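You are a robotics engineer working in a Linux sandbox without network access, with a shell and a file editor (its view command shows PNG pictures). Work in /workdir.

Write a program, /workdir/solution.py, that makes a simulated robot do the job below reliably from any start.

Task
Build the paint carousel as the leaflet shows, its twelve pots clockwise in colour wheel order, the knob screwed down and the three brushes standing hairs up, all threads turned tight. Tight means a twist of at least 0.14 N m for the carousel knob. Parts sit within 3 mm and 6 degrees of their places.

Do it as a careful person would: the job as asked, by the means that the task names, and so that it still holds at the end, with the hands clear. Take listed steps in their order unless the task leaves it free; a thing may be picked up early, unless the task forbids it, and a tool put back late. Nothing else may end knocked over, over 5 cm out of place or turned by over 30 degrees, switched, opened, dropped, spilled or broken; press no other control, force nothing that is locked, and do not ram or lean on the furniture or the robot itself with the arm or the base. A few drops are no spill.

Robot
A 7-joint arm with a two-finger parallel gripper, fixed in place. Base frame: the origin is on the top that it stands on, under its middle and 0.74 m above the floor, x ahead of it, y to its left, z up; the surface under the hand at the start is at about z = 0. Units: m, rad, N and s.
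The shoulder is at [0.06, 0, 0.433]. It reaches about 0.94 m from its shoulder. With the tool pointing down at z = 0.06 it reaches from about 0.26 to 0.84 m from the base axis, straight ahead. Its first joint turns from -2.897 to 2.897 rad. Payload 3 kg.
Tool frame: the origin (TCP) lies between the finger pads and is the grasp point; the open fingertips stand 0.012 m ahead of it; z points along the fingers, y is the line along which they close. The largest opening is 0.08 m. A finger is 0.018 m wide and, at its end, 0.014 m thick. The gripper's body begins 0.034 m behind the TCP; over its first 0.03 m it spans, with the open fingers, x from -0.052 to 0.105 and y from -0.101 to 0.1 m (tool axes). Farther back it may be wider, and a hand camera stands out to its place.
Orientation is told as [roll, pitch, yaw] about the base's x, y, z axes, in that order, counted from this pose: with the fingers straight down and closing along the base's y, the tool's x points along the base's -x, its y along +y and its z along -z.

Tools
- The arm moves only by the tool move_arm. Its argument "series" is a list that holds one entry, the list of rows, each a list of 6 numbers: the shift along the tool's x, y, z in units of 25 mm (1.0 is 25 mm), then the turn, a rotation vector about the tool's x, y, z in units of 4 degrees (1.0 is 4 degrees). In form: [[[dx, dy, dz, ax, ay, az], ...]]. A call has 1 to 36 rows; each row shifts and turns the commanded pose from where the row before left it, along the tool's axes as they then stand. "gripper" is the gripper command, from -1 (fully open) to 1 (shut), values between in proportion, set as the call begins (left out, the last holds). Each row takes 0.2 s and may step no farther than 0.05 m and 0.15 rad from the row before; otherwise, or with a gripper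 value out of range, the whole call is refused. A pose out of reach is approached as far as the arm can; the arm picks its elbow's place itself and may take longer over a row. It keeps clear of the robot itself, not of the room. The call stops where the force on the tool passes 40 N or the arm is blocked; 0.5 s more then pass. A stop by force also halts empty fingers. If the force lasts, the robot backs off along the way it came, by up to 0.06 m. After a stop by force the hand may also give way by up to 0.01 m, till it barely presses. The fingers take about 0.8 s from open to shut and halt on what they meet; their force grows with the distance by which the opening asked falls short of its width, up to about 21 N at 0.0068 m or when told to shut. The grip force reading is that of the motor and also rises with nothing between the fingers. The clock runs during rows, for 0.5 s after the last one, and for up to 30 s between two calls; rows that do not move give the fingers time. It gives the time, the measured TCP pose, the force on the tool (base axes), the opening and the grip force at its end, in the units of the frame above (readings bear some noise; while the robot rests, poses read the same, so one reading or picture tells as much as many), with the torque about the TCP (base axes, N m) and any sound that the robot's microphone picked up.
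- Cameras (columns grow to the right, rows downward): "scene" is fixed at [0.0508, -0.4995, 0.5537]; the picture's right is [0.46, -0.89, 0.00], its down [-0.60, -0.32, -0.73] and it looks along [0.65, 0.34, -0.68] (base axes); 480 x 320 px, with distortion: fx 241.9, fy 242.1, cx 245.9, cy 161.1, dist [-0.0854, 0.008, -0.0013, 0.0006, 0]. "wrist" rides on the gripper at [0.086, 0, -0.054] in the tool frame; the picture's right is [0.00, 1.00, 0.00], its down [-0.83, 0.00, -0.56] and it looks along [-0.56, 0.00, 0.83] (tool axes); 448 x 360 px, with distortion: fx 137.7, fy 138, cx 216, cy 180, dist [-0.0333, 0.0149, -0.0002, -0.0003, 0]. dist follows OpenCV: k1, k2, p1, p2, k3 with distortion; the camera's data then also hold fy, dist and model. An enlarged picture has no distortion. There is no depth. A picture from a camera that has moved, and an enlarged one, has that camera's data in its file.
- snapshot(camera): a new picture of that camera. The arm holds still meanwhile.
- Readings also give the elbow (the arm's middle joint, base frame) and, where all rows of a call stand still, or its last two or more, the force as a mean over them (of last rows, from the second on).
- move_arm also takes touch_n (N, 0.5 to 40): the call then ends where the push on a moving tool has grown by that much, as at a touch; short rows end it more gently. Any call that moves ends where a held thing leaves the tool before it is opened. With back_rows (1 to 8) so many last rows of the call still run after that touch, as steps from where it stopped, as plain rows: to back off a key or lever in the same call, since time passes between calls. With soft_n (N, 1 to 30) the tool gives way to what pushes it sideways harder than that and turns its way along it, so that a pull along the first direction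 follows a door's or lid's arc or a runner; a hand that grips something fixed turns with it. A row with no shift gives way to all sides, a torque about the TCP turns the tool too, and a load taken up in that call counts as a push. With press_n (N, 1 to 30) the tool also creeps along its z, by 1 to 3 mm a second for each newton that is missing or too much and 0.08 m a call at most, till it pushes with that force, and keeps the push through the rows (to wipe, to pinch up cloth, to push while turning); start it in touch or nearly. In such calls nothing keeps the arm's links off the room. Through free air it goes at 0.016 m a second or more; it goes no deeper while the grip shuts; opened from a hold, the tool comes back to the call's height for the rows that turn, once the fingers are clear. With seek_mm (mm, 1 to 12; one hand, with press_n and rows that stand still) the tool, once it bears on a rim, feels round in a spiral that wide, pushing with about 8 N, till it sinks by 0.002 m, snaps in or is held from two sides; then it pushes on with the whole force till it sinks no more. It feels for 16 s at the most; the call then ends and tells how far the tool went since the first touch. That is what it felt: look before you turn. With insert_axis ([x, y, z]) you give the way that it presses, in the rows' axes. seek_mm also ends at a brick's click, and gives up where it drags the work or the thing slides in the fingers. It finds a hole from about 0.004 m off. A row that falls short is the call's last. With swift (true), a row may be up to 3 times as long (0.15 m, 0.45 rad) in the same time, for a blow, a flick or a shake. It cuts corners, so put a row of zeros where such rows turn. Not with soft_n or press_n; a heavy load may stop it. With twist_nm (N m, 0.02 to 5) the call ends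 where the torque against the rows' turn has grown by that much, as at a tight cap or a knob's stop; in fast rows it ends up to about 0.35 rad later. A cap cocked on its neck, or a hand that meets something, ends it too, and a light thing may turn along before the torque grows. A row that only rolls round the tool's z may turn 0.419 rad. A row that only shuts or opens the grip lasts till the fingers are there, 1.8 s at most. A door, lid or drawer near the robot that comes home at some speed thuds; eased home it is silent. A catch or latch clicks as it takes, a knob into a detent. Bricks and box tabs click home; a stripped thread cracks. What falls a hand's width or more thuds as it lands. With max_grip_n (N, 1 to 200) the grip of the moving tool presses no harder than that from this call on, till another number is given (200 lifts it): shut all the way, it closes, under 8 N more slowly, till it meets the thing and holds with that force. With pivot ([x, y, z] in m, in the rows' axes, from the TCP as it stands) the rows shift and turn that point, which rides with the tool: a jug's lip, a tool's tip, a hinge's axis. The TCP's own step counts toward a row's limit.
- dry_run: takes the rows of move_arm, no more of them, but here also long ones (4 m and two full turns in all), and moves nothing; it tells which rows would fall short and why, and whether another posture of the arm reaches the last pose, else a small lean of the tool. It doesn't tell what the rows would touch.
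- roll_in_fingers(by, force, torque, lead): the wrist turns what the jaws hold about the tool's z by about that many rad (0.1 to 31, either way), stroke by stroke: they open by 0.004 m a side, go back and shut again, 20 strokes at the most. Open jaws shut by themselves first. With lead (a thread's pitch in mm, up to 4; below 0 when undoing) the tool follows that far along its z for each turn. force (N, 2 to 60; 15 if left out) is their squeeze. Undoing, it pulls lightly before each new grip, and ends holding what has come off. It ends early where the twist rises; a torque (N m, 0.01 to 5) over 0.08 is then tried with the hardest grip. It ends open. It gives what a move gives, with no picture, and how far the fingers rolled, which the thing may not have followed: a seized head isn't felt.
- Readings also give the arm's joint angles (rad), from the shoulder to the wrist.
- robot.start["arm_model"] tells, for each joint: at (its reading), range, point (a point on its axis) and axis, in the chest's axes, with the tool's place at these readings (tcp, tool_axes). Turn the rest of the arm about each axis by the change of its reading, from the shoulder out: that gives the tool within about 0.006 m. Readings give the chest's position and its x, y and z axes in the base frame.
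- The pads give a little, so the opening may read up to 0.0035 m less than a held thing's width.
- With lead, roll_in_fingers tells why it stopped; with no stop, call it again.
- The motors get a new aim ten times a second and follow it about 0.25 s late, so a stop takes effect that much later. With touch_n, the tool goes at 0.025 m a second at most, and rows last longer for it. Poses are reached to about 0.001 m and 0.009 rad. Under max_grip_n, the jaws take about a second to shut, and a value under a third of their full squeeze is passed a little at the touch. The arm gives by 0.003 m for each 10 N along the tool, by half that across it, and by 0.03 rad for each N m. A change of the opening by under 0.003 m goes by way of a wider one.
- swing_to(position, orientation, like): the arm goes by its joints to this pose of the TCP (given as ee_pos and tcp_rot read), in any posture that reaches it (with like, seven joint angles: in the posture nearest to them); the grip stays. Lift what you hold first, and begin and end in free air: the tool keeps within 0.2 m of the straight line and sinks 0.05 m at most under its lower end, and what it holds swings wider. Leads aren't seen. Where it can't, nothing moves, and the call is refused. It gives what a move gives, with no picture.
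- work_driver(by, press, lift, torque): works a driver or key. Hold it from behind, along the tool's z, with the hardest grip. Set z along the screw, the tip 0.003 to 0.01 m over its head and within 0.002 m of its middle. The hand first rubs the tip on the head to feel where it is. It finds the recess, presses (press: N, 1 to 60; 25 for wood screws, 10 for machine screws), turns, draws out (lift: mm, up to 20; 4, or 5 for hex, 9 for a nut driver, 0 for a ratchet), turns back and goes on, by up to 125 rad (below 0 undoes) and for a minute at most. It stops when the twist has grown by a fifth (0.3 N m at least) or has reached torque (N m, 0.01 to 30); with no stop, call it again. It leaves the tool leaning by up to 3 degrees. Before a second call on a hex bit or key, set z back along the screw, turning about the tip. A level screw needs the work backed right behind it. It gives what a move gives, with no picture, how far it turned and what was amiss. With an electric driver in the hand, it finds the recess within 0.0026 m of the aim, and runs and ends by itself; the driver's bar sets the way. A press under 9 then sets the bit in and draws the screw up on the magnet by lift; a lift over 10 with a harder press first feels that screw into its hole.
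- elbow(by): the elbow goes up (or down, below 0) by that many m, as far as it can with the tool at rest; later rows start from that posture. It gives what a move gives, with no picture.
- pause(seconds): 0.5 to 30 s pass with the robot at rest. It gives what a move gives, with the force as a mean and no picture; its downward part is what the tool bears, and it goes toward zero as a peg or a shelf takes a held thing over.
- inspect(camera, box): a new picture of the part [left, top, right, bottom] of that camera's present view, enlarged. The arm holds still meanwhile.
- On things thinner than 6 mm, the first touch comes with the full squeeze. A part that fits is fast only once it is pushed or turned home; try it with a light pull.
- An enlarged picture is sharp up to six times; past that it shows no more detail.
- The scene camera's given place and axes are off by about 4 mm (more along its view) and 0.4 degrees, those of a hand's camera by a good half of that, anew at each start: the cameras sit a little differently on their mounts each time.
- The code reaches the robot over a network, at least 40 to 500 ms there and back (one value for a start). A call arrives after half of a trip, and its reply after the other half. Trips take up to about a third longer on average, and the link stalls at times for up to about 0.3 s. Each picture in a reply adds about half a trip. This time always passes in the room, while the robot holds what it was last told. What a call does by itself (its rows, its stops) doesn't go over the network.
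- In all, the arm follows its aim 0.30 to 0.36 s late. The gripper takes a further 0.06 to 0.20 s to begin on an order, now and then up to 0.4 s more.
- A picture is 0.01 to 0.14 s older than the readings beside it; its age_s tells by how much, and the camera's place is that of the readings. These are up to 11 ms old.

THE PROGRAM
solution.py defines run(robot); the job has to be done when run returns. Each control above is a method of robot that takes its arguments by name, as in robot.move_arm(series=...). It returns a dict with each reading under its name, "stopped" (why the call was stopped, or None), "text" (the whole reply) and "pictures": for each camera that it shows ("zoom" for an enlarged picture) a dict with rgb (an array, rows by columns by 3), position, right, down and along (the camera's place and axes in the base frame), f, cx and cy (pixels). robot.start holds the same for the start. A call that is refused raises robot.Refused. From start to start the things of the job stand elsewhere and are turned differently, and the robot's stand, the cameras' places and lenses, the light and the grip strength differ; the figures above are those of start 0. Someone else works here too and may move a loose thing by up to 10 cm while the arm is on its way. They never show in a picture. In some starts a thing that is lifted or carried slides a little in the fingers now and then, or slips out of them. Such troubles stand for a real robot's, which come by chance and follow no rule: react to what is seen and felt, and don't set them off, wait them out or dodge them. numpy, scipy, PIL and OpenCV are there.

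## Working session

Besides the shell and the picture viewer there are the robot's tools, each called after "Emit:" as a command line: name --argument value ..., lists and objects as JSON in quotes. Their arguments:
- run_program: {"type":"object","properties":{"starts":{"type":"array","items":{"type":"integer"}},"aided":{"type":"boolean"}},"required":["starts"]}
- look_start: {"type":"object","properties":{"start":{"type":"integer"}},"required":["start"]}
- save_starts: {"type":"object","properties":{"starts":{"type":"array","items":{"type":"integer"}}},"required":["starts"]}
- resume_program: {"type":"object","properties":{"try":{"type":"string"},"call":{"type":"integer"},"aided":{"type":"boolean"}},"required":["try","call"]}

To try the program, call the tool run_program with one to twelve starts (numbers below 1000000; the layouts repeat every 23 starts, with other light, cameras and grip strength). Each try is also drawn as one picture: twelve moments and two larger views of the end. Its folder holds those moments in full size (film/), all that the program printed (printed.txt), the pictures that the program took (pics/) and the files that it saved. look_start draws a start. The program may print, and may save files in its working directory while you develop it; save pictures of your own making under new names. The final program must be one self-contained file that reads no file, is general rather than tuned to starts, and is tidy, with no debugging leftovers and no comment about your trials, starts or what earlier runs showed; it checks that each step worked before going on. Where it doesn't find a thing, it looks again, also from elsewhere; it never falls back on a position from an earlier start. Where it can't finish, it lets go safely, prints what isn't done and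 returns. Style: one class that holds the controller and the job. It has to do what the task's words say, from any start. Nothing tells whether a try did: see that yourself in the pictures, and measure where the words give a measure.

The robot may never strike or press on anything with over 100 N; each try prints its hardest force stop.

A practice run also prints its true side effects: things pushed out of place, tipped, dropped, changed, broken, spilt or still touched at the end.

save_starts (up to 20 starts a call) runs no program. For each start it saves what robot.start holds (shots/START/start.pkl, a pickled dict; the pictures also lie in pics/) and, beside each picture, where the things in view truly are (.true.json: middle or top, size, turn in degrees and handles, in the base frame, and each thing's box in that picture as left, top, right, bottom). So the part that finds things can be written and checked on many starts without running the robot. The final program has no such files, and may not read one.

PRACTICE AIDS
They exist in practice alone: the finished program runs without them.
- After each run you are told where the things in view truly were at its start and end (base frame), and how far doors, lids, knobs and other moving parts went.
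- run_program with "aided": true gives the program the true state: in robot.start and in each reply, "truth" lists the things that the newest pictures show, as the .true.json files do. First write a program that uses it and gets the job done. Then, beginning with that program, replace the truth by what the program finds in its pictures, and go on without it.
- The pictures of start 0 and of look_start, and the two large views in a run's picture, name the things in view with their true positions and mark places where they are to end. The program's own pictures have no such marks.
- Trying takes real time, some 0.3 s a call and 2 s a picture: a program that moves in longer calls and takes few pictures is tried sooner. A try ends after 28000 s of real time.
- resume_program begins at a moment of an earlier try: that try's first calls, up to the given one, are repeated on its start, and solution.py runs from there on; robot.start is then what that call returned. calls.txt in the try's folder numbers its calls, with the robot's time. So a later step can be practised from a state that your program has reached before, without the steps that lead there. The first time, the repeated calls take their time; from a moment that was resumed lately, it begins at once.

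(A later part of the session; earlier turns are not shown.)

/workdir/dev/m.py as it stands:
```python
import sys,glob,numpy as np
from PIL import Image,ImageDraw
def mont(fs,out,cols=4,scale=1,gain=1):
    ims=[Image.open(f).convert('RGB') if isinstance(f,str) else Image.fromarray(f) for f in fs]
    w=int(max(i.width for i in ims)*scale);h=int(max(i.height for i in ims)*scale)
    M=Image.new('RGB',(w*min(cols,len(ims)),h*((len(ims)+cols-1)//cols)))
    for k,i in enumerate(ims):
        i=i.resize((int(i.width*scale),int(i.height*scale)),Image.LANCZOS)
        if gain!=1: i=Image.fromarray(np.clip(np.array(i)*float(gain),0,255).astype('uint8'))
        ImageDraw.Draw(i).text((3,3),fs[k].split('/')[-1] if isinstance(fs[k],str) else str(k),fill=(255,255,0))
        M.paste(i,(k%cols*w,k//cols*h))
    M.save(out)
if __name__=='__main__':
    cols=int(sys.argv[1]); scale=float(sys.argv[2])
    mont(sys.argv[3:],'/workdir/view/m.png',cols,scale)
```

```bash
cd /workdir; cat src/10_head.py src/20_geometry.py src/25_class.py src/27_arm.py
```

```text
"""Builds the paint carousel from its loose parts, as its leaflet shows.

The wrist camera maps the table and measures each part; a small planner picks
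the hand's turn and lean for each grip so that hand and arm stay clear of
everything else.  A pose is [x, y, z, yaw, lean]: the jaws always close along a
level line, and a positive lean lifts the camera's side of the hand.
"""
from contextlib import suppress
from types import SimpleNamespace as Record

import cv2
import numpy as np
from scipy.optimize import least_squares, linear_sum_assignment
from scipy.spatial.transform import Rotation

# ---------------------------------------------------------------- the parts

# Colours are ranges of hue, saturation and value, with the table scaled to TABLE_RGB.
WHEEL = {"red": ((-2, 5), (.45, 1), (100, 300)), "coral": ((13, 19), (.45, 1), (115, 340)),
         "orange": ((30, 38), (.5, 1), (120, 340)), "amber": ((45, 53), (.55, 1), (115, 320)),
         "yellow": ((57, 71), (.5, 1), (125, 350)), "lime": ((79, 86), (.55, 1), (115, 320)),
         "green": ((131, 141), (.5, 1), (75, 210)), "teal": ((172, 181), (.5, 1), (85, 260)),
         "blue": ((211, 219), (.5, 1), (110, 320)), "indigo": ((226, 243), (.28, 1), (45, 160)),
         "violet": ((263, 274), (.38, 1), (90, 270)), "magenta": ((321, 330), (.45, 1), (105, 300))}
TABLE_RGB = np.float32([85, 112, 90])

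UPRIGHT = (0, .25, -.25, .45, -.45, .12, -.12, .35, -.35, .58, .72, -.55, .85, 1.0)
LEANING = (.72, .85, .45, .25, 0, -.25, -.45)


def shape(*pieces, marks=(), bands=(), rest=0., printed=False, **more):
    """A part that is round about its axis, made of convex pieces, each a list of (radius, height).

    marks, bands: circles that show on its end faces and round its side; rest: its underside's height
    in store; printed: its top bears letters or holes; face: (radius, height) of the disc seen from
    above; grip: (radius, height) where the jaws take hold; free: the lift that takes it off what it
    stands on; leans: the hand's, best first.
    """
    solids = [(max(piece)[0], piece[0][1], piece[-1][1]) for piece in pieces]
    return Record(pieces=pieces, solids=solids, radius=max(solids)[0], height=solids[-1][2],
                  marks=marks, bands=bands, rest=rest, printed=printed, **more)


SHAPES = {
    "foot": shape([(.075, 0), (.075, .014)], [(.045, .014), (.02, .022)], [(.005, .022), (.005, .147)],
                  marks=[(.003, .147), (.005, .134)], face=(.075, .012), colour=((175, 420), (0, .7), (0, 85))),
    "washer": shape([(.0258, 0), (.0258, .005)], marks=[(.0062, .005)], rest=.012,
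                    face=(.026, .005), colour=((37, 54), (.4, 1), (90, 400)),
                    grip=(.026, .0065), free=.016, leans=LEANING),
    "turntable": shape([(.126, 0), (.126, .013)], [(.018, .013), (.018, .048)],
                       marks=[(.018, .048), (.0057, .048)],
                       face=(.126, .013), colour=((30, 56), (.25, .65), (85, 400)),
                       grip=(.018, .036), free=.006, leans=LEANING),
    "pot": shape([(.0138, 0), (.0164, .0023), (.0166, .0345)], [(.0171, .0345), (.0171, .0439), (.0161, .046)],
                 printed=True, face=(.017, .046), colour=None, grip=(.017, .038), free=.008, leans=UPRIGHT),
    "sleeve": shape([(.0119, 0), (.0119, .0195), (.0115, .02)],
                    face=(.012, .02), colour=((0, 360), (0, .6), (0, 60)),
                    grip=(.012, .016), free=.008, leans=LEANING),
    "block": shape([(.02887, 0), (.02887, .04)], printed=True,
                   face=(.029, .04), colour=((0, 360), (0, .2), (140, 400)),
                   grip=(.029, .03), free=.008, leans=LEANING),
    "knob": shape([(.0072, 0), (.0072, .0044)],
                  [(.0119, .0044), (.0119, .015), (.0096, .0179), (.0047, .0202)], marks=[(.0072, 0)],
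                  face=(.012, .015), colour=((38, 58), (.55, 1), (60, 400)),
                  grip=(.012, .0155), free=.008, leans=UPRIGHT),
    "brush": shape([(.0025, 0), (.0042, .0025), (.0048, .006), (.0053, .065), (.005, .1038)],
                   [(.0052, .1038), (.0052, .131)], [(.0051, .131), (.0063, .147), (.0055, .1495), (.004, .15)],
                   bands=[(.0052, .1038), (.0052, .131)], rest=.005,
                   face=(.006, .15), colour=((28, 55), (.2, .65), (85, 400)),
                   grip=(.0052, .121), free=.04, leans=(-.72, -.55, -.85, -.45, -.35, -.25, 0, .25, .45, -1.0)),
}
HANDLE = Record(length=.1038, colour=((190, 220), (.5, 1), (25, 200)))
RACK = Record(half=(.072, .026), top=.035, pitch=.048, colour=((8, 40), (.35, 1), (25, 135)))
PEG = Record(radius=.016, top=.019)
LEAFLET = Record(width=.424, run=.15, top=.268, depth=.19, thick=.006, prop=.12)
POST = Record(top=.147, shoulder=.134, lead_mm=1.25, tight=.14)
POCKETS = Record(ring=.1, radius=.0174, rim=.04, floor=.031)
BRUSH_HOLES = Record(ring=.0195, radius=.0068, rim=.135, floor=.1)
# Height of each part's underside on the finished post.
SEATS = {"washer": .022, "turntable": .027, "sleeve": .075, "block": .095, "knob": .136}

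# ---------------------------------------------------------------- the robot

TOOL_DOWN = np.diag([-1., 1., -1.])
CAMERA = np.array([.086, 0, -.054])
CAMERA_AXES = np.array([[0, 1, 0], [-.8267, 0, -.5625], [-.5625, 0, .8267]])
WAIST = np.array([.06, 0.])
STAND = Record(low=(-.195, -.128, .072), high=(.147, .217, .101))
STAND_COLUMNS = [(.06, 0, .09, .1, .55), (-.02, 0, .1, .1, .2), (-.16, .17, .04, .1, 1.2),
                 (0, .03, .11, 0, .1)]
# Balls that cover the forearm: back from the wrist, aside along its axis, radius.
FOREARM = [(0, -.015, .052), (0, .03, .054), (0, .08, .054), (.06, .09, .04), (.11, .08, .038),
           (.16, .05, .05), (.21, .01, .062), (.29, 0, .07)]
JAW_SPAN = .08
MIN_GAP = .003
MAX_TRIES = 12


# ---------------------------------------------------------------- geometry

def wrap(angle):
    return (angle + np.pi) % (2 * np.pi) - np.pi


def heading(angle):
    return np.stack([np.cos(angle), np.sin(angle)], -1)


def bearing(xy):
    """Direction of a place as seen from the arm's first joint."""
    return np.arctan2(xy[..., 1] - WAIST[1], xy[..., 0] - WAIST[0])


def tool_axes(yaw, lean):
    """The tool's axes as columns; works on arrays too."""
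    cy, sy, cl, sl = np.broadcast_arrays(np.cos(yaw), np.sin(yaw), np.cos(lean), np.sin(lean))
    rows = [[-cy * cl, -sy, -cy * sl], [-sy * cl, cy, -sy * sl], [sl, 0 * sl, -cl]]
    return np.stack([np.stack(row, -1) for row in rows], -2)


def circle(centre, radius, angles):
    return np.asarray(centre) + np.c_[radius * heading(angles), 0 * angles]


def turn_z(angle):
    return Rotation.from_rotvec([0, 0, angle]).as_matrix()


def stance(form, xy, z, tilt=0., facing=0.):
    """Turn and shift of a part with its middle over xy, its lowest point at z and its top tilted toward facing."""
    turn = Rotation.from_euler("yz", [tilt, facing]).as_matrix()
    lowest = min(height * np.cos(tilt) - radius * abs(np.sin(tilt))
                 for piece in form.pieces for radius, height in piece)
    return turn, np.r_[xy - turn[:2, 2] * form.height / 2, z - lowest]


def part_frame(part):
    return stance(part.shape, part.xy, part.z, part.tilt, part.facing)


def skin(form):
    """Points on a part's surface, in its own frame."""
    return np.vstack([circle([0, 0, z], radius, np.linspace(0, 2 * np.pi, int(8 + 500 * radius), endpoint=False))
                      for radius, z0, z1 in form.solids for z in np.linspace(z0, z1, int(2 + 60 * (z1 - z0)))])


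def grip_poses(form, hold, xy, z, yaws):
    """The hand's poses, one for each yaw, when it holds a part that is at this place.

    A hold has the TCP's offset in the part's frame, the hand's lean at which the part is upright,
    the tilt that the part has, or is to have, toward the hand's yaw, that yaw if it is not free,
    the jaws' opening, and how far they are to sweep the part along their line as they shut.
    """
    turn, shift = stance(form, np.zeros(2), z, hold.tilt)
    ahead, aside, height = shift + turn @ hold.offset + [0, hold.sweep, 0]
    yaws = np.atleast_1d(yaws)
    return np.c_[xy + ahead * heading(yaws) + aside * heading(yaws + np.pi / 2),
                 height + 0 * yaws, yaws, hold.lean + hold.tilt + 0 * yaws]


def changed(record, **changes):
    return Record(**{**vars(record), **changes})


def box_skin(low, high, step=.012):
    """Points on the faces of a box."""
    grid = np.meshgrid(*[np.linspace(a, b, max(2, int(np.ceil((b - a) / step)) + 1))
                         for a, b in zip(low, high)])
    points = np.stack(grid, -1).reshape(-1, 3)
    return points[(np.isclose(points, low) | np.isclose(points, high)).any(1)]


def box_planes(centre, angle, half, bottom, top):
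    """An upright box as rows (normal, offset); inside, normal . p - offset < 0."""
    planes = [[0, 0, 1, top], [0, 0, -1, -bottom]]
    for k in range(4):
        normal = heading(angle + k * np.pi / 2)
        planes.append([*normal, 0, normal @ centre + half[k % 2]])
    return np.array(planes, float)


def leaflet_blocks(sheet):
    """The leaflet's leaning board, the prop behind it and the plate under it, as rows of planes."""
    slope = np.r_[-sheet.back * LEAFLET.top, LEAFLET.run] / np.hypot(LEAFLET.top, LEAFLET.run)
    face = np.r_[slope, slope[:2] @ sheet.middle]
    board, prop, plate = (
        box_planes(sheet.middle + sheet.back * LEAFLET.depth / 2, np.arctan2(*sheet.back[::-1]),
                   (LEAFLET.depth / 2, half), 0, top)
        for half, top in ((sheet.half, LEAFLET.top), (LEAFLET.prop, LEAFLET.top), (sheet.half, LEAFLET.thick)))
    return [np.vstack([board, face, -face + [0, 0, 0, LEAFLET.thick]]), np.vstack([prop, face]), plate]


def finger_points(opening):
    one = np.array([[x, opening / 2 + y, z] for z, thick in ((.012, .014), (0, .016), (-.011, .018),
                                                            (-.022, .024), (-.034, .028))
                    for x in (-.0095, 0, .0095) for y in (0, thick)])
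    return np.vstack([one, one * [1, -1, 1]])


def hand_points():
    """The skin of the hand without its fingers, in the tool frame."""
    body = box_skin((-.02, -.102, -.105), (.02, .102, -.034))
    body[:, 0] *= 1 + (-.034 - body[:, 2]) * 7.5
    camera = box_skin((-.0135,) * 3, (.0135,) * 3, .014) @ CAMERA_AXES + [.0925, 0, -.062]
    stalk = np.vstack([np.linspace([.033, y, -.084], [.078, y, -.063], 6) for y in (-.006, .006)])
    flange = [circle([0, 0, z], .046, np.arange(16) * np.pi / 8) for z in (-.103, -.125, -.15)]
    return np.vstack([body, camera, stalk, *flange,
                      box_skin((-.052, -.018, -.082), (-.03, .018, -.039)),
                      box_skin((-.032, -.092, -.142), (.032, -.04, -.1), .03),
                      box_skin((-.007, .04, -.127), (.007, .106, -.1), .03)])


HAND = hand_points()


# ---------------------------------------------------------------- pictures

def colour_match(hsv, colour):
    """How well each pixel fits the given hue, saturation and value ranges, 0 to 1."""
    (h0, h1), (s0, s1), (v0, v1) = colour
    hue = np.abs((hsv[..., 0] - (h0 + h1) / 2 + 180) % 360 - 180) - (h1 - h0) / 2
    if s0 == 0:
        hue = np.minimum(hue, (hsv[..., 1] - .12) * 140)
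    saturation = np.maximum(s0 - hsv[..., 1], hsv[..., 1] - s1)
    value = np.maximum(v0 - hsv[..., 2], hsv[..., 2] - v1)
    return (np.clip(1 - hue / 14, 0, 1) * np.clip(1 - saturation / .12, 0, 1)
            * np.clip(1 - value / 25, 0, 1)).astype(np.float32)


def is_table(rgb):
    red, green, blue = np.moveaxis(np.log(rgb), -1, 0)
    return (green - red > .14) & (2 * green - red - blue > .36) & (green > np.log(40))


def disc_response(match, radius, cell):
    """High where a disc of this radius matches and the ring around it does not."""
    reach = int(np.ceil((radius * 1.1 + .011) / cell))
    distance = np.hypot(*np.mgrid[-reach:reach + 1, -reach:reach + 1]) * cell
    inside = distance <= radius - .001
    ring = (distance >= radius * 1.1 + .002) & (distance <= radius * 1.1 + .011)
    return cv2.filter2D(match, -1, np.float32(inside / inside.sum() - ring / ring.sum()))


def peaks(response, count, spacing):
    """The (column, row) of the highest separate peaks."""
    response, found = response.copy(), []
    for _ in range(count):
        found.append(cv2.minMaxLoc(response)[3])
        cv2.circle(response, found[-1], int(spacing), -1., -1)
    return found


def outline(form, eye):
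    """Points and tangents of a part's edges as they show from eye, all in the part's own frame.

    The long sides of a slender part get few points, as they tell little about where it ends.
    """
    ahead = np.array([0, 0, form.height / 2]) - eye
    across = np.linalg.svd(ahead[None])[2][1:]

    def flat(points):
        return np.float32((points - eye) @ across.T / ((points - eye) @ ahead)[:, None])

    hulls, edges = [], []
    for piece in form.pieces:
        rings = np.vstack([circle([0, 0, z], radius, np.arange(96) * np.pi / 48) for radius, z in piece])
        hulls.append(rings[cv2.convexHull(flat(rings), returnPoints=False)[:, 0]])
    loops = [np.vstack([hull, hull[:1]]) for hull in hulls]
    sparse = min(1., 4 * form.radius / form.height)
    lengths = [np.r_[0, np.cumsum(np.linalg.norm(np.diff(flat(loop), axis=0), axis=1)
                                  * np.where(np.abs(np.diff(loop[:, 2])) > .01, sparse, 1))] for loop in loops]
    spacing = max(length[-1] for length in lengths) / 96
    for loop, length, hull in zip(loops, lengths, hulls):
        stations = np.arange(spacing / 2, length[-1], spacing)
        points = np.stack([np.interp(stations, length, column) for column in loop.T], 1)
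        tangents = np.diff(loop, axis=0)[np.searchsorted(length, stations) - 1]
        shown = np.ones(len(points), bool)
        for other in [flat(other) for other in hulls if other is not hull]:
            shown &= np.array([cv2.pointPolygonTest(other, point, False) < 0 for point in flat(points).tolist()], bool)
        edges.append((points[shown], tangents[shown] / np.linalg.norm(tangents[shown], axis=1, keepdims=True)))
    edges += [ring_outline([[0, 0, z]], radius) for radius, z in form.marks
              if (eye[2] - z) * np.sign(z - 1e-4) > .4 * np.linalg.norm(ahead)]
    for radius, z in form.bands:
        points, tangents = ring_outline([[0, 0, z]], radius)
        shown = points[:, :2] @ eye[:2] > .15 * radius * np.linalg.norm(ahead)
        edges.append((points[shown], tangents[shown]))
    return joined(*edges)


def ring_outline(centres, radius):
    """Points and tangents of level circles about these centres."""
    angles = np.arange(32) * np.pi / 16
    return (np.vstack([circle(centre, radius, angles) for centre in centres]),
            np.tile(circle([0, 0, 0], 1, angles + np.pi / 2), (len(centres), 1)))


def joined(*outlines):
    return tuple(np.vstack(column) for column in zip(*outlines))




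class CarouselBuilder:
    """The controller and the job.  A step that fails raises RuntimeError."""

    def __init__(self, robot):
        self.robot = robot
        self.model = {key: np.array(value, float) for key, value in robot.start["arm_model"].items()}
        self.chest = np.array(robot.start["chest position"])
        self.optics = {key: robot.start["pictures"]["wrist"][key] for key in ("f", "cx", "cy")}
        self.lens = np.zeros(6)
        self.tint = self.leaflet = self.rack = self.held = self.hold = self.pockets = self.holes = None
        self.walls, self.reserved, self.way_back, self.twist = [], [], [], 0.
        self.gain = np.ones(3, np.float32)
        self.parts = {}
        for name in ("foot", "washer", "turntable", *WHEEL, "sleeve", "block", "knob",
                     "brush 1", "brush 2", "brush 3"):
            kind = "pot" if name in WHEEL else name.split()[0]
            form = SHAPES[kind]
            self.parts[name] = Record(name=name, kind=kind, shape=form, colour=WHEEL.get(name, form.colour),
                                      state="lost", xy=None, z=form.rest, tilt=0., facing=0., home=None,
                                      sought=False, tries=0)
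        self.foot = self.parts["foot"]
        self.pots = [self.parts[name] for name in WHEEL]
        self.brushes = [part for part in self.parts.values() if part.kind == "brush"]
        self.read(robot.start)

    def standing(self):
        """The parts that stand about on the table, the foot and the brushes apart."""
        return [part for part in self.parts.values()
                if part.state == "loose" and not part.tilt and part.kind not in ("foot", "brush")]

    # ------------------------------------------------------------ the arm and what it must miss

    def forward(self, joints):
        """For rows of joint angles: the tool's place and axes, and each joint's point and axis."""
        model, count = self.model, len(joints)
        turn, shift = np.tile(np.eye(3), (count, 1, 1)), np.tile(self.chest, (count, 1))
        points, axes = [], []
        for k, (point, axis) in enumerate(zip(model["point"], model["axis"])):
            points.append(turn @ point + shift)
            axes.append(turn @ axis)
            turn = turn @ Rotation.from_rotvec(np.outer(joints[:, k] - model["at"][k], axis)).as_matrix()
            shift = points[-1] - turn @ point
        return turn @ model["tcp"] + shift, turn @ model["tool_axes"].T, np.stack(points, 1), np.stack(axes, 1)

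    def inverse(self, poses):
        """Joint angles with the elbow high, and whether they reach each pose."""
        goal, side = tool_axes(poses[:, 3], poses[:, 4]), bearing(poses)
        joints = np.tile([0, .4, 0, 2.0, 0, .7, 0], (len(poses), 1))
        joints[:, 0], joints[:, 6] = side, side - poses[:, 3]
        low, high = self.model["range"].T + [[.06], [-.06]]
        for step in range(45):
            tcp, tool, points, axes = self.forward(joints)
            twist = Rotation.from_matrix(goal @ tool.transpose(0, 2, 1)).as_rotvec()
            error = np.c_[poses[:, :3] - tcp, .3 * twist]
            jacobian = np.concatenate([np.cross(axes, tcp[:, None] - points), .3 * axes], 2)
            pull = np.array([0, 0, 1, 0, .02, 0, 0]) * (2e-3 if step < 33 else 0)
            normal = jacobian @ jacobian.transpose(0, 2, 1) + np.diag(pull + (2e-3 if step < 15 else 2e-4))
            change = np.linalg.solve(normal, jacobian @ error[..., None] - (pull * joints)[..., None])[..., 0]
            joints = np.clip(joints + np.clip(change, -.3, .3), low, high)
        return joints, np.linalg.norm(error, axis=1) < .001

    def obstacles(self, skip=()):
        """Upright cylinders (x, y, radius, bottom, top) and convex blocks (rows of planes)."""
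        low, high = np.array(STAND.low), np.array(STAND.high)
        cylinders = STAND_COLUMNS + self.reserved
        blocks = [box_planes((low + high)[:2] / 2, 0, (high - low)[:2] / 2, low[2], high[2])]
        for part in self.parts.values():
            if part.state == "held" or part.xy is None or part.name in skip:
                continue
            if part.tilt:
                turn, shift = part_frame(part)
                planes = box_planes(np.zeros(2), 0, [part.shape.radius] * 2, 0, part.shape.height)
                normals = planes[:, :3] @ turn.T
                blocks.append(np.c_[normals, planes[:, 3] + normals @ shift])
            else:
                cylinders += [(*part.xy, r, part.z + z0, part.z + z1) for r, z0, z1 in part.shape.solids]
        if self.parts["washer"].home is not None:
            cylinders.append((*self.parts["washer"].home, PEG.radius, 0, PEG.top))
        if self.rack:
            blocks.append(box_planes(self.rack.xy, self.rack.angle, RACK.half, 0, RACK.top))
        if self.leaflet:
            blocks += leaflet_blocks(self.leaflet)
        return cylinders, blocks + [-wall[None] for wall in self.walls]

    def gaps(self, points, radii=0., skip=()):
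        """For each row of points, its distance from each obstacle, up to 0.05."""
        cylinders, blocks = self.obstacles(skip)
        points = points.astype(np.float32)
        radii = np.broadcast_to(np.float32(radii), points.shape[1:2])
        low, high = points.min(0) - radii[:, None] - .05, points.max(0) + radii[:, None] + .05
        result = np.full((len(points), len(cylinders) + len(blocks)), .05)
        for k, (x, y, radius, bottom, top) in enumerate(cylinders):
            near = ((low < [x + radius, y + radius, top]) & (high > [x - radius, y - radius, bottom])).all(1)
            if near.any():
                p = points[:, near]
                across = np.hypot(p[..., 0] - x, p[..., 1] - y) - radius
                along = np.maximum(bottom - p[..., 2], p[..., 2] - top)
                distance = np.where((across > 0) & (along > 0), np.hypot(across, along),
                                    np.maximum(across, along))
                result[:, k] = (distance - radii[near]).min(1)
        for k, planes in enumerate(blocks, len(cylinders)):
            distance = np.max([points @ plane[:3] - plane[3] for plane in np.float32(planes)], 0)
            result[:, k] = (distance - radii).min(1)
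        return np.minimum(result, .05)

    def hand_gaps(self, tcp, tool, opening, load=None, skip=()):
        """Distances of the hand, and of what it holds, from each obstacle and the table."""
        local = np.vstack([HAND, finger_points(opening)] + ([] if load is None else [load]))
        points = local @ tool.transpose(0, 2, 1) + tcp[:, None]
        return np.c_[self.gaps(points, skip=skip), points[:, :len(HAND), 2].min(1).clip(max=.05)]

    def pose_gaps(self, poses, opening, load=None, skip=()):
        return self.hand_gaps(poses[:, :3], tool_axes(poses[:, 3], poses[:, 4]), opening, load, skip)

    def arm_gaps(self, joints):
        """Distances of forearm and wrist from each obstacle and the table."""
        _, _, points, axes = self.forward(joints)
        elbow, wrist, last, along, side = points[:, 3], points[:, 5], points[:, 6], axes[:, 4], axes[:, 5]
        last = last + axes[:, 6] * np.sum((wrist - last) * axes[:, 6], 1, keepdims=True)
        balls = [(elbow, .085), (last, .05), (last + .05 * axes[:, 6], .048), (last - .04 * axes[:, 6], .05)]
        balls += [(wrist - back * along + aside * side, radius) for back, aside, radius in FOREARM]
        centres, radii = np.stack([ball[0] for ball in balls], 1), np.array([ball[1] for ball in balls])
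        return np.c_[self.gaps(centres, radii), (centres[..., 2] - radii).min(1).clip(max=.05)]

    @staticmethod
    def load_points(part, hold):
        """The skin of a part in the tool frame, held as given."""
        return (skin(part.shape) - hold.offset) @ tool_axes(0., hold.lean)

    def load(self):
        return self.load_points(self.held, self.hold) if self.held else None
```

```bash
cd /workdir; ls runs | tail -20; ls runs/039_start139/state_* | tail -5; grep -a -n "" runs/039_start139/log.txt | tail -75 | cut -c1-260
```

```text
038_start125
038_start126
038_start128
038_start130
038_start131
039_start120
039_start121
039_start124
039_start126
039_start131
039_start133
039_start135
039_start136
039_start137
039_start138
039_start139
039_start145
040_start135
041_start135
042_start139
runs/039_start139/state_0652.pkl
runs/039_start139/state_0683.pkl
runs/039_start139/state_0721.pkl
runs/039_start139/state_0759.pkl
runs/039_start139/state_0796.pkl
2284:        > measure_part brush 3
2285:          #804 inspect [155, 100, 278, 199]
2286:          > locate [view] [brush 3]
2287:            fit fit_part [-0.0001  0.0023 -0.      0.     -0.      0.    ] support 0.70
2288:          < locate brush 3@[0.4988 0.1451] z0.0050 t0.00 f-2.79 s0.70  TRUE [] 
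2289:          > locate [view] [brush 3@[0.4988 0.1451] z0.0050 t0.00 f-2.79 s0.70]
2290:            fit fit_part [-0.0005  0.001  -0.      0.      0.     -0.    ] support 0.42
2291:          < locate brush 3@[0.4996 0.1425] z0.0050 t0.00 f-0.04 s0.42  TRUE [] 
2292:        #805 move_arm t=1738 rows=2 {} [0.4999, 0.1425, 0.2016] F [-0.1, -0.4, -0.3] T [0.01, 0.01, -0.03] w 0.0262 0.1  
2293:        #806 move_arm t=1742 rows=9 {touch_n:4.0000} [0.5003, 0.1422, 0.125] F [-0.3, 0.4, -0.1] T [0.02, -0.03, -0.01] w 0.0262 0.1  
2294:        #807 move_arm t=1743 rows=2 {} [0.4995, 0.1431, 0.1254] F [-0.6, 0.5, -0.7] T [0.02, -0.01, 0.02] w 0.0262 0.2  
2295:        #808 move_arm t=1745 rows=2 {} [0.5003, 0.1426, 0.1264] F [-0.3, 0.7, 0.6] T [0.02, 0.0, -0.01] w 0.0262 0.1  
2296:        #809 move_arm t=1747 rows=3 {gripper:1.0000} [0.5004, 0.1425, 0.1264] F [-0.08, -0.3, 0.02] T [0.02, -0.02, 0.0] w 0.0098 29.5  
2297:        #810 move_arm t=1749 rows=8 {} [0.4986, 0.1439, 0.1652] F [0.2, -0.2, 0.3] T [0.03, -0.01, 0.04] w 0.0098 30.3  
2298:        #811 move_arm t=1751 rows=3 {} [0.4979, 0.1424, 0.196] F [-0.1, -0.2, -0.1] T [0.0, 0.0, 0.0] w 0.0098 29.6  
2299:      < take True  
2300:      > bring fn
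2301:        > travel [ 0.3193  0.4576  0.3104  1.0314 -0.553 ]
2302:          #812 move_arm t=1756 rows=18 {} [0.322, 0.4576, 0.313] F [0.8, -0.5, 0.1] T [0.06, 0.04, 0.03] w 0.0098 30.2  
2303:          #813 move_arm t=1758 rows=2 {} [0.3154, 0.4582, 0.3092] F [-2.8, 1.1, -0.6] T [-0.04, -0.26, -0.14] w 0.0098 29.9  
2304:        > measure_hold
2305:          #814 inspect [68, 92, 364, 330]
2306:          fit measure_brush [-0.0003  0.0003  0.1196 -0.5095] support 0.90
2307:        < measure_hold True hold([-0.0003 -0.      0.1196] -0.510) TRUE [] 
2308:        > travel [ 0.3178  0.4586  0.3086  0.9444 -0.5095]
2309:          #815 move_arm t=1760 rows=2 {} [0.3212, 0.4582, 0.3082] F [1.0, 0.2, -0.8] T [0.03, 0.02, 0.02] w 0.0098 30.0  
2310:          #816 move_arm t=1761 rows=2 {} [0.3184, 0.4572, 0.3091] F [1.1, -0.7, -0.3] T [0.01, 0.01, -0.03] w 0.0098 30.0  
2311:        > measure_hold
2312:          #817 inspect [68, 99, 364, 336]
2313:          fit measure_brush [-0.0003 -0.      0.1194 -0.513 ] support 0.75
2314:        < measure_hold False hold([-0.0003 -0.      0.1194] -0.513) TRUE [] 
2315:        #818 move_arm t=1764 rows=3 {touch_n:4.0000} [0.3163, 0.4597, 0.298] F [0.5, 0.0, 0.2] T [0.02, 0.01, 0.0] w 0.0098 30.5  
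2316:        #819 move_arm t=1766 rows=4 {touch_n:4.0000} [0.3299, 0.4748, 0.2986] F [0.0, 1.2, 0.5] T [-0.05, 0.0, -0.01] w 0.0098 29.8  
2317:      < bring plan([ 0.3295  0.4748  0.2196  0.9444 -0.5095] cost 1.38 z 0.100 tilt 0.00 n3/1)  
2318:      > insert plan([ 0.3295  0.4748  0.2196  0.9444 -0.5095] cost 1.38 z 0.100 tilt 0.00 n3/1) 0.1350 0.0055
2319:        #820 move_arm t=1768 rows=4 {touch_n:4.0000} [0.3295, 0.4735, 0.2852] F [-0.8, 0.0, 0.5] T [-0.01, 0.01, -0.02] w 0.0098 29.7  
2320:        #821 move_arm t=1769 rows=3 {touch_n:4.0000} [0.3301, 0.4746, 0.2788] F [0.2, -0.3, -0.2] T [0.04, 0.02, 0.03] w 0.0098 29.8  
2321:        > measure_hold
2322:          #822 inspect [68, 98, 364, 336]
2323:          fit measure_brush [-0.0003 -0.0002  0.1194 -0.512 ] support 0.70
2324:        < measure_hold False hold([-0.0003 -0.      0.1194] -0.512) TRUE [] 
2325:        #823 move_arm t=1774 rows=17 {touch_n:4.0000} [0.3293, 0.475, 0.2476] F [1.2, -0.8, 0.2] T [-0.06, -0.02, -0.02] w 0.0098 30.3  
2326:      > lower 0.1000 True
2327:        #824 move_arm t=1776 rows=6 {touch_n:6.0000} [0.3279, 0.4734, 0.2239] F [-0.3, -0.1, -1.1] T [-0.01, 0.05, -0.01] w 0.0098 29.8  
2328:        #825 move_arm t=1778 rows=8 {touch_n:3.0000} [0.3287, 0.4743, 0.2226] F [0.0, -0.7, -0.1] T [0.04, 0.0, 0.02] w 0.0098 29.7 STOP stopped in row 3: the force on the tool changed by as much a {'stopped in row 3': "the force on the tool changed by as
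2329:        #826 move_arm t=1780 rows=7 {touch_n:3.0000} [0.3286, 0.4744, 0.2225] F [1.1, -0.1, 0.9] T [0.02, 0.0, -0.01] w 0.0098 30.2 STOP stopped in row 3: the force on the tool changed by as much a {'stopped in row 3': "the force on the tool changed by as
2330:      > release plan([ 0.3295  0.4748  0.2196  0.9444 -0.5095] cost 1.38 z 0.100 tilt 0.00 n3/1) 0.1000 mounted
2331:        #827 move_arm t=1781 rows=3 {gripper:0.3400} [0.3291, 0.4748, 0.2224] F [0.24, 0.07, 0.07] T [0.05, 0.01, -0.03] w 0.0267 0.0  
2332:        #828 move_arm t=1783 rows=4 {} [0.3288, 0.4741, 0.2352] F [0.5, 1.4, -0.3] T [-0.01, -0.01, 0.01] w 0.0267 0.0  
2333:        #829 move_arm t=1785 rows=4 {} [0.3279, 0.4756, 0.3066] F [0.9, -0.5, 0.2] T [0.0, -0.04, -0.02] w 0.0267 0.1  
2334:      > sits brush 3 [0.3297 0.475 ] 0.1000
2335:        > look_down [0.3297 0.475 ] 0.4032 0 0.1200 None
2336:          > travel [0.3129 0.4455 0.3492 1.0544 0.    ]
2337:            #830 move_arm t=1787 rows=6 {} [0.3124, 0.4438, 0.3494] F [-0.7, 0.0, -0.8] T [0.03, -0.02, 0.02] w 0.0267 0.1  
2338:        #831 inspect [179, 160, 254, 220]
2339:        > locate [view] [brush 3] 0.0160 True
2340:          fit fit_part [-0.0042 -0.0054  0.0074 -0.0012  0.009   0.0007] support 0.85
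2341:        < locate brush 3@[0.3304 0.4776] z0.1073 t0.00 f0.13 s0.85  TRUE [] 
2342:        > is_overturned view brush 3@[0.3304 0.4776] z0.1073 t0.00 f0.13 s0.85
2343:        < is_overturned False  
2344:      < sits True  
2345:    < mount   cpu 1.9
2346:  < step   cpu 1.9
2347:  > read_wheel
2348:    > look_down [0.3392 0.4923] 0.4300
2349:      > travel [0.3699 0.5465 0.3498 1.055  0.35  ]
2350:        #832 move_arm t=1790 rows=6 {} [0.3716, 0.5477, 0.3508] F [-0.9, 0.3, -0.3] T [0.0, -0.02, 0.03] w 0.0267 0.1  
2351:        #833 move_arm t=1792 rows=2 {} [0.3696, 0.5465, 0.3485] F [0.3, -0.4, 1.1] T [0.0, -0.02, 0.01] w 0.0267 0.1  
2352:    #834 inspect [150, 92, 283, 199]
2353:    fit read_wheel [0.3393 0.4928 5.8386] support 0.62
2354:  < read_wheel  p0 [0.4296 0.4498] centre [0.3393 0.4928] 
2355:  > let_go
2356:    #835 move_arm t=1794 rows=2 {touch_n:10.0000} [0.3697, 0.5464, 0.3484] F [0.7, -0.4, -0.7] T [0.03, 0.02, -0.01] w 0.0267 0.1  
2357:< build   cpu 49.0
2358:cpu total 49
```

```bash
cd /workdir; cat a49.py; cat dev/off.py; cat dev/ed.py
```

```text
import sys,glob,json,pickle,numpy as np,cv2
sys.path.insert(0,'/workdir/dev')
import sol
from sol import *
from m import mont
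from types import SimpleNamespace as NS
np.set_printoptions(precision=4,suppress=True,linewidth=200)
def pic(f):
    j=json.load(open(f[:-4]+'.json')); j['rgb']=cv2.imread(f)[...,::-1].copy(); return j
def fresh(s):
    st=pickle.load(open(f'/workdir/shots/{s}/start.pkl','rb')); return sol.CarouselBuilder(NS(start=st))
def state(f):
    c=CarouselBuilder.__new__(CarouselBuilder); c.__dict__.update(pickle.load(open(f,'rb')))
    for p in c.parts.values(): p.shape=SHAPES[p.kind]
    return c
def zooms(run): return sorted(glob.glob(sorted(glob.glob(f'/workdir/runs/{run}*'),key=len)[0]+'/pics/*zoom.png'),key=lambda f:int(f.split('/')[-1].split('_')[0]))
import re
def shots(run):
    d=sorted(glob.glob(f'/workdir/runs/{run}*'),key=len)[0]
    n=[int(m) for m in re.findall(r"#(\d+) inspect",open(d+"/log.txt",errors="ignore").read())]; z=zooms(run)
    return dict(zip(n,z[len(z)-len(n):] if len(z)==len(n)+1 else z))
def state_at(run,n):
    d=sorted(glob.glob(f'/workdir/runs/{run}*'),key=len)[0]
    return state([f for f in sorted(glob.glob(d+'/state_[0-9]*.pkl')) if int(f[-8:-4])<=n][-1])
import glob
def rep(old,new,count=1):
    hits=[(p,open(p).read()) for p in sorted(glob.glob('/workdir/src/*.py'))]
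    hits=[(p,s) for p,s in hits if old in s]
    assert len(hits)==1 and hits[0][1].count(old)==count,(len(hits),[h[1].count(old) for h in hits],old)
    open(hits[0][0],'w').write(hits[0][1].replace(old,new))
def setdef(name,text):
    """replace a method (4-space indent) or function by name"""
    import re
    for p in sorted(glob.glob('/workdir/src/*.py')):
        s=open(p).read()
        m=re.search(r'^( *)(@staticmethod\n *)?def %s\(.*\n((\1 +.*)?\n)*'%name,s,re.M)
        if m:
            body=m.group(0); tail=body[len(body.rstrip('\n')):]
            open(p,'w').write(s[:m.start()]+(text.strip('\n')+tail if text else '')+s[m.end():]); return
    raise KeyError(name)
def after(name,text):
    import re
    for p in sorted(glob.glob('/workdir/src/*.py')):
        s=open(p).read()
        m=re.search(r'^( *)(@staticmethod\n *)?def %s\(.*\n((\1 +.*)?\n)*'%name,s,re.M)
        if m:
            e=m.start()+len(m.group(0).rstrip('\n'))
            open(p,'w').write(s[:e]+('\n\n' if m.group(1) else '\n\n\n')+text.strip('\n')+s[e:]); return
    raise KeyError(name)cat: a49.py: No such file or directory
```

```bash
cd /workdir; cat src/45_search.py src/30_sight.py
```

```text
    # ------------------------------------------------------------ looking for parts

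    def survey(self, radius=.35):
        """Sweeps the camera over the table from high up."""
        def station(side):
            return np.r_[WAIST + radius * heading(side), .5, side, .08]

        self.follow(self.within_reach(self.line(self.pose, np.r_[self.tcp[:2], .44, self.pose[3:]]))[0])
        views = []
        for direction in (-1, 1):
            side = 0 if direction < 0 else .45
            while abs(side) < 1.9:
                if self.walls:
                    try:
                        self.travel(station(side))
                    except RuntimeError:
                        break
                elif not self.follow(self.arc(self.pose, station(side), .04)):
                    break
                for box in ([0, 0, 448, 360], [122, 0, 310, 151], [142, 118, 290, 237]):
                    views.append(self.make_view(self.robot.inspect(camera="wrist", box=box)["pictures"]["zoom"]))
                green = is_table(views[-3].rgb[60:225])
                if (green[:, 250:] if direction > 0 else green[:, :182]).mean() < .04:
                    break
                side += direction * .45
        return views

    def find_all(self, views):
        """Finds the rack and all parts as they stand before the work begins."""
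        self.rack = None
        for part in self.parts.values():
            part.state, part.xy = "lost", None
        self.find_rack(views)
        parts = [part for part in self.parts.values() if part.kind != "brush"]
        for large in (True, False):
            group = [part for part in parts if (part.shape.radius > .027) == large]
            for name, xy in self.find_parts(views, group).items():
                guess = changed(self.parts[name], xy=xy)
                self.adopt(self.parts[name], name != "foot" and self.sharpen(views, guess) or guess)

    def get_bearings(self, attempt):
        """Maps the table, calibrates the camera, and maps it again with the calibrated camera."""
        views = self.survey((.35, .42)[attempt % 2])
        self.map_room(views)
        self.find_all(views)
        if "lost" in (self.foot.state, self.parts["block"].state) or not self.rack:
            raise RuntimeError("the foot, the brush block or the rack was not found")
        self.calibrate()
        self.map_room(views)
        self.fit_leaflet(views)
        self.find_all(views)
        if self.foot.state == "loose":
            self.foot.state = "mounted"

    def sits(self, part, xy, z, tolerance=.0025):
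        """Looks at a place from the side, if need be from two; True if the part stands there."""
        form, turn = part.shape, self.pose[3] - bearing(self.pose)
        tolerance = .012 if part.kind == "brush" else tolerance
        for turn in (None, turn + (1.5 if turn < .8 else -1.5)):
            self.look_down(xy, z + form.height + .15 + form.radius / 2, 0, .12, turn)
            view = self.snap(np.r_[xy, z + form.face[1]], form.radius + .025)
            found = self.locate([view], [changed(part, xy=xy, z=z, tilt=0.)], tolerance + .004, part.kind == "brush")
            if found and np.linalg.norm(found.xy - xy) < tolerance:
                return not self.is_overturned(view, found)
        return False

    def floors(self, part, xy):
        """The heights at which a part may rest at a place."""
        away = np.linalg.norm(xy - self.foot.xy)
        if self.parts["turntable"].state == "mounted" and away < SHAPES["turntable"].radius:
            return [POCKETS.rim, POCKETS.floor]
        if away < self.foot.shape.radius:
            return [.012, .018]
        return [0.] if part.kind == "brush" else sorted({0., part.shape.rest})

    def examine(self, part, xy):
        """Looks at a patch of a part's colour from above and from the side; True if it is that part."""
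        form, floors, views = part.shape, self.floors(part, xy), []
        level, size = floors[0] + min(form.radius, form.height / 2), max(form.radius, form.height * .6) + .025
        for back, lean in ((0, .35), (.11, 0)):
            self.look_down(xy, level + .12 + size, lean, back)
            views.append(self.snap(np.r_[xy, level], size))
            self.hide_others(views[-1], part)
            if not back:
                blobs = self.blobs(views, changed(part, xy=xy), level, (xy - size, xy + size), .001)
                if not blobs:
                    return False
                xy = blobs[0].xy
        facings = blobs[0].angle + np.arange(24) * np.pi / 12
        if part.kind == "brush":
            stances = [(tilt, facing) for tilt in (1.57, 1.4, 1.25, 1.1) for facing in facings[::12]]
            shift = (form.height - HANDLE.length) / 2
        else:
            stances, shift = [(0., 0.)] + [(np.pi / 2, facing) for facing in facings if form.height > form.radius], 0
            stances += [(np.pi, 0.)] * (part.kind == "knob")
        found = self.locate(views, [changed(part, xy=xy + shift * np.sin(tilt) * heading(facing), z=z, tilt=tilt,
                                            facing=facing) for tilt, facing in stances for z in floors], .012, True)
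        if not found:
            return False
        self.adopt(part, found)
        if form.printed and part.tilt > 1:
            self.look_down(part.xy, part.z + .17, 0, .11, .8 + wrap(part.facing + np.pi - bearing(part.xy) - .8))
            if self.is_overturned(self.snap(np.r_[part.xy, level], size), part):
                part.tilt, part.facing = np.pi - part.tilt, part.facing + np.pi
        elif not part.tilt and self.is_overturned(views[0], part):
            part.tilt = np.pi
        return True

    def is_overturned(self, view, part):
        """Whether the end taken for a part's top shows blank, though its top bears letters or holes."""
        (turn, shift), (radius, height) = part_frame(part), part.shape.face
        eye = (self.eye(view)[0] - shift) @ turn - [0, 0, height]
        if not part.shape.printed or eye[2] < .3 * np.linalg.norm(eye):
            return False
        face = np.vstack([circle([0, 0, height], radius * share, np.arange(60) * np.pi / 30)
                          for share in np.linspace(.35, .8, 8)]) @ turn.T + shift
        shades = cv2.remap(view.rgb.sum(2), np.float32(self.project(view, face))[None], None, cv2.INTER_LINEAR)
        return np.mean(np.abs(np.log(shades / np.median(shades))) > .2) < .03

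    def find(self, part):
        """Looks for a lost part: where it may have settled, round its last place, then all over the table."""
        near = part.home if part.xy is None else part.xy
        for xy, z, state in self.berths(part) if near is not None else ():
            if np.linalg.norm(xy - near) < .03 and self.sits(part, xy, z):
                self.adopt(part, changed(part, xy=xy, z=z, tilt=0.))
                part.state = state
                return
        for attempt in range(2 * (near is None), 4):
            if attempt < 2:
                self.look_down(near, .33, .35 * (1 - attempt), .12 * attempt, (None, 2.5)[attempt])
                views = [self.snap(), self.snap(np.r_[near, 0], .17)]
            else:
                views = self.survey((.35, .45)[attempt - 2])
            if part.kind == "brush" and (part.z == part.shape.rest or attempt == 3):
                self.find_rack(views)
                if part.state != "lost":
                    return
            for view in views:
                self.hide_others(view, part)
            for blob in self.blobs(views, part, min(part.shape.radius, .02), self.bounds)[:4]:
                with suppress(RuntimeError):
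                    if self.examine(part, blob.xy):
                        return
        raise RuntimeError(f"the {part.name} is nowhere to be seen")

    def berths(self, part):
        """The holes and pegs that a part can drop into or onto: (xy, z, the state it then has)."""
        places = [] if part.home is None else [(part.home, part.shape.rest, "loose")]
        if part.kind == "brush" and self.holes is not None:
            places += [(xy, BRUSH_HOLES.floor, "mounted") for xy in self.holes]
        elif part.kind == "pot" and self.pockets is not None:
            places.append((self.pockets[list(WHEEL).index(part.name)], POCKETS.floor, "mounted"))
        elif part.kind in SEATS and part.kind != "knob":
            places.append((self.foot.xy, SEATS[part.kind], "mounted"))
        return places

    # ------------------------------------------------------------ seeing

    def make_view(self, picture):
        """A picture with its colours set by the table's, and what the hand hides in it."""
        rgb = picture["rgb"].astype(np.float32) + 1
        self.balance(rgb)
        axes = np.array([picture["right"], picture["down"], picture["along"]])
        view = Record(rgb=cv2.GaussianBlur(rgb * self.gain, (0, 0), .8), f=picture["f"],
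                      centre=np.array([picture["cx"], picture["cy"]]),
                      position=np.array(picture["position"]),
                      axes=Rotation.from_matrix(axes).as_matrix(), range=np.inf)
        view.clear = np.zeros(rgb.shape[:2], np.uint8)
        view.clear[2:-2, 2:-2] = 1
        view.clear[np.arange(len(rgb)) > view.centre[1] + .72 * view.f] = 0
        tool = view.axes.T @ CAMERA_AXES
        fingers = (finger_points(self.opening) - CAMERA) @ tool.T + view.position
        for finger in np.split(fingers, 2):
            self.hide(view, finger, .0015 if self.lens.any() else .007)
        return view

    def balance(self, rgb):
        """Follows the camera's exposure and cast by the colour of the green table."""
        pixels = rgb[::4, ::4].reshape(-1, 3)
        pixels = pixels[(pixels[:, 1] > 25) & (pixels.max(1) < 250)]
        tint = np.log(pixels[:, [0, 2]] / pixels[:, 1:2])
        if self.tint is None:
            green = tint[(tint[:, 0] < -.08) & (tint[:, 1] < 0) & (tint[:, 0] > -.7)]
            self.tint = np.median(green, 0)
        guess = self.tint
        for _ in range(3):
            table = np.linalg.norm(tint - guess, axis=1) < .1
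            if table.sum() < rgb.size / 48 * .04:
                return
            guess = np.median(tint[table], 0)
        if np.linalg.norm(guess - self.tint) < .15:
            self.gain = TABLE_RGB / np.median(pixels[table], 0)

    def hide(self, view, points, margin=0.):
        """Marks the outline of these points as hidden in a view, unless they lie beyond its range."""
        eye, axes = self.eye(view)
        depth = (points - eye) @ axes[2]
        if depth.min() > .005 and np.linalg.norm(points - eye, axis=1).min() < view.range:
            hull = cv2.convexHull(np.int32(np.clip(self.project(view, points), -5000, 5000)))
            cv2.fillConvexPoly(view.clear, hull, 0)
            cv2.polylines(view.clear, [hull], True, 0, 1 + int(2 * margin * view.f / depth.mean()))

    def eye(self, view, lens=None):
        """A view's true place and axes, given the camera's offset on its mount."""
        lens = self.lens if lens is None else lens
        return (view.position + lens[:3] @ view.axes,
                Rotation.from_rotvec(lens[3:]).as_matrix() @ view.axes)

    def project(self, view, points, lens=None):
        eye, axes = self.eye(view, lens)
        local = (points - eye) @ axes.T
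        return local[..., :2] / np.maximum(local[..., 2:], 1e-3) * view.f + view.centre

    def chart(self, views, height, low, high, cell):
        """The views laid together on a level plane, as hue, saturation and value."""
        size = tuple(int(n) for n in np.ceil((np.asarray(high) - low) / cell))
        x, y = np.meshgrid(*[np.float32(low[k] + cell * np.arange(size[k])) for k in (0, 1)])
        total, weights = np.zeros(x.shape + (3,), np.float32), np.zeros_like(x)
        for view in views:
            eye, axes = self.eye(view)
            pinhole = np.array([[view.f, 0, view.centre[0]], [0, view.f, view.centre[1]], [0, 0, 1]])
            plane = axes @ np.c_[[cell, 0, 0], [0, cell, 0], np.r_[low, height] - eye]
            laid = cv2.warpPerspective(np.dstack([view.rgb, np.float32(view.clear)]), pinhole @ plane,
                                       size, flags=cv2.INTER_LINEAR | cv2.WARP_INVERSE_MAP)
            dx, dy, dz = x - eye[0], y - eye[1], height - eye[2]
            ahead = dx * axes[2, 0] + dy * axes[2, 1] + dz * axes[2, 2] > 0
            weight = np.float32((laid[..., 3] > .99) * ahead * (view.f / (dx**2 + dy**2 + dz**2))**2)
            total += laid[..., :3] * weight[..., None]
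            weights += weight
        seen = weights > 0
        rgb = np.where(seen[..., None], total / np.maximum(weights, 1e-6)[..., None], TABLE_RGB)
        return Record(rgb=rgb, hsv=cv2.cvtColor(rgb, cv2.COLOR_RGB2HSV), seen=seen, xy=np.dstack([x, y]))

    def map_room(self, views):
        """Finds the table's edges and the leaflet; walls stand at the edges behind it and to its left."""
        chart = self.chart(views, 0, (-.7, -1.2), (1.3, 1.2), .004)
        green = cv2.morphologyEx(np.uint8(is_table(chart.rgb) & chart.seen), cv2.MORPH_OPEN, np.ones((7, 7)))
        _, labels, stats, _ = cv2.connectedComponentsWithStats(green)
        points = chart.xy[labels == 1 + np.argmax(stats[1:, cv2.CC_STAT_AREA])]
        centre, size, angle = cv2.minAreaRect(points)
        self.table = box_planes(np.array(centre), np.radians(angle), np.array(size) / 2, 0, 0)[2:]
        self.bounds = points.min(0) - .02, points.max(0) + .02
        paper = colour_match(chart.hsv, ((0, 360), (0, .17), (125, 400))) * self.on_table(chart.xy, .02)
        paper = cv2.morphologyEx(np.uint8(paper > .5), cv2.MORPH_CLOSE, np.ones((5, 5)))
        paper = cv2.morphologyEx(paper, cv2.MORPH_OPEN, np.ones((3, 3)))
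        _, labels, stats, _ = cv2.connectedComponentsWithStats(paper)
        sheet = chart.xy[labels == 1 + np.argmax(stats[1:, cv2.CC_STAT_AREA])]
        long_sides = self.table[int(size[0] > size[1])::2]
        rear = min(long_sides, key=lambda edge: edge[3] - edge[:2] @ sheet.mean(0))
        back, along = rear[:2], np.array([-rear[1], rear[0]])
        depth = sheet @ back
        front = np.percentile(depth, .5)
        ends = np.percentile(sheet[depth < front + .03] @ along, [.5, 99.5])
        self.leaflet = Record(middle=back * front + along * ends.mean(), back=back, along=along,
                              half=(LEAFLET.width + abs(LEAFLET.width - np.ptp(ends))) / 2)
        side = max(self.table, key=lambda edge: edge[:2] @ along)
        self.walls = [edge + [0, 0, 0, .002] for edge in (rear, side)]

    def on_table(self, xy, margin=0.):
        return (xy @ self.table[:, :2].T - self.table[:, 3] < -margin).all(-1)

    def open_ground(self, xy):
        """Where on the table a loose thing can be."""
        offset = xy - self.leaflet.middle
        behind = ((offset @ self.leaflet.back > -.005)
                  & (np.abs(offset @ self.leaflet.along) < self.leaflet.half))
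        under = ((xy > np.add(STAND.low[:2], .003)) & (xy < np.subtract(STAND.high[:2], .003))).all(-1)
        return self.on_table(xy, .005) & ~behind & ~under

    def find_rack(self, views):
        """Finds the brush rack, if all of it shows, and the brushes that stand in it."""
        cell = .003
        chart = self.chart(views, RACK.top, *self.bounds, cell)
        match, unseen = colour_match(chart.hsv, RACK.colour), np.float32(~chart.seen)
        ground, best = self.open_ground(chart.xy), (0, None, None)
        if self.rack:
            ground &= np.linalg.norm(chart.xy - self.rack.xy, axis=-1) < .13
            if self.parts["turntable"].xy is not None:
                ground &= np.linalg.norm(chart.xy - self.parts["turntable"].xy, axis=-1) > .15
        grid = np.stack(np.meshgrid(*[np.arange(-32, 33) * cell] * 2), -1)
        for angle in np.radians(np.arange(0, 180, 4)):
            local = np.abs(grid @ np.c_[heading(angle), heading(angle + np.pi / 2)])
            inside = (local < [.066, .017]).all(-1)
            around = (local < [.088, .042]).all(-1) & (local > [.072, .027]).any(-1)
            response = cv2.filter2D(match, -1, np.float32(inside / inside.sum() - around / around.sum()))
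            whole = cv2.filter2D(unseen, -1, np.float32(inside | around)) < .5
            _, score, _, (i, j) = cv2.minMaxLoc(response * ground * whole)
            if score > best[0]:
                best = score, chart.xy[j, i].astype(float), angle
        score, xy, angle = best
        if score < (.8 if self.rack else .55):
            return
        holes = np.outer([-1, 0, 1], RACK.pitch * heading(angle))
        upright = changed(self.brushes[0], z=SHAPES["brush"].rest, tilt=0.)
        found = [self.sharpen(views, changed(upright, xy=xy + hole), .022) for hole in holes]
        shifts = [brush.xy - xy - hole for brush, hole in zip(found, holes) if brush]
        self.rack = Record(xy=xy + np.median(shifts or [0], 0), angle=angle)
        racked = [brush for brush in self.brushes if brush.state == "loose" and brush.z == upright.z]
        racked += [brush for brush in self.brushes if brush.state == "lost"]
        for brush, k in zip(racked, sorted(range(3), key=lambda k: found[k] is None)):
            brush.home = self.rack.xy + holes[k]
            if found[k]:
                self.adopt(brush, found[k])
            elif brush.state == "loose" or brush.xy is None:
                brush.state, brush.xy = "lost", brush.home

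    def find_parts(self, views, parts, bounds=None, least=.25):
        """Shares the discs seen in these views out among standing parts: {name: xy} of those that show."""
        if not parts:
            return {}
        cell, charts, responses = .002, {}, []
        for part in parts:
            radius, height = part.shape.face
            height += part.z
            if height not in charts:
                charts[height] = self.chart(views, height, *(bounds or self.bounds), cell)
            chart = charts[height]
            responses.append(disc_response(colour_match(chart.hsv, part.colour), radius, cell))
        ground = self.open_ground(chart.xy)
        if self.rack:
            rack = box_planes(self.rack.xy, self.rack.angle, RACK.half, 0, 0)[2:]
            ground &= (chart.xy @ rack[:, :2].T - rack[:, 3]).max(-1) > .004
        known = ("loose",) if parts[0].state == "mounted" else ("loose", "mounted")
        for other in self.parts.values():
            if other.state in known and all(other is not part for part in parts):
                ground &= np.linalg.norm(chart.xy - other.xy, axis=-1) > other.shape.face[0] + .005
        responses = np.array(responses) * ground
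        spots = peaks(responses.max(0), len(parts) + 8, .034 / cell)
        spots = [(slice(max(j - 5, 0), j + 6), slice(max(i - 5, 0), i + 6)) for i, j in spots]
        scores = np.array([[response[spot].max() for spot in spots] for response in responses])
        found = {}
        for k, n in zip(*linear_sum_assignment(-scores)):
            if scores[k, n] > least:
                best = np.argmax(responses[k][spots[n]])
                found[parts[k].name] = chart.xy[spots[n]].reshape(-1, 2)[best].astype(float)
        return found

    def blobs(self, views, part, height, bounds, cell=.002):
        """Middles and long directions of the patches that have a part's colour, the likeliest first."""
        chart, form = self.chart(views, height, *bounds, cell), part.shape
        colour = HANDLE.colour if part.kind == "brush" else part.colour
        mask = np.uint8((colour_match(chart.hsv, colour) > .5) & self.on_table(chart.xy))
        for operation, size in ((cv2.MORPH_CLOSE, .004), (cv2.MORPH_OPEN, .004),
                                (cv2.MORPH_CLOSE, min(form.height / 2, .024))):
            mask = cv2.morphologyEx(mask, operation, np.ones((int(size / cell) | 1,) * 2))
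        count, labels = cv2.connectedComponents(mask)
        found = []
        for label in range(1, count):
            points = chart.xy[labels == label].astype(float)
            share = len(points) * cell**2 / (form.radius * max(1.4 * form.height, 3 * form.radius))
            if .2 < share < 6:
                middle, long_axis = points.mean(0), np.linalg.eigh(np.cov(points.T))[1][:, 1]
                cost = abs(np.log(share)) + (0 if part.xy is None else 3 * np.linalg.norm(middle - part.xy))
                found.append(Record(xy=middle, angle=np.arctan2(*long_axis[::-1]), cost=cost))
        return sorted(found, key=lambda blob: blob.cost)
```

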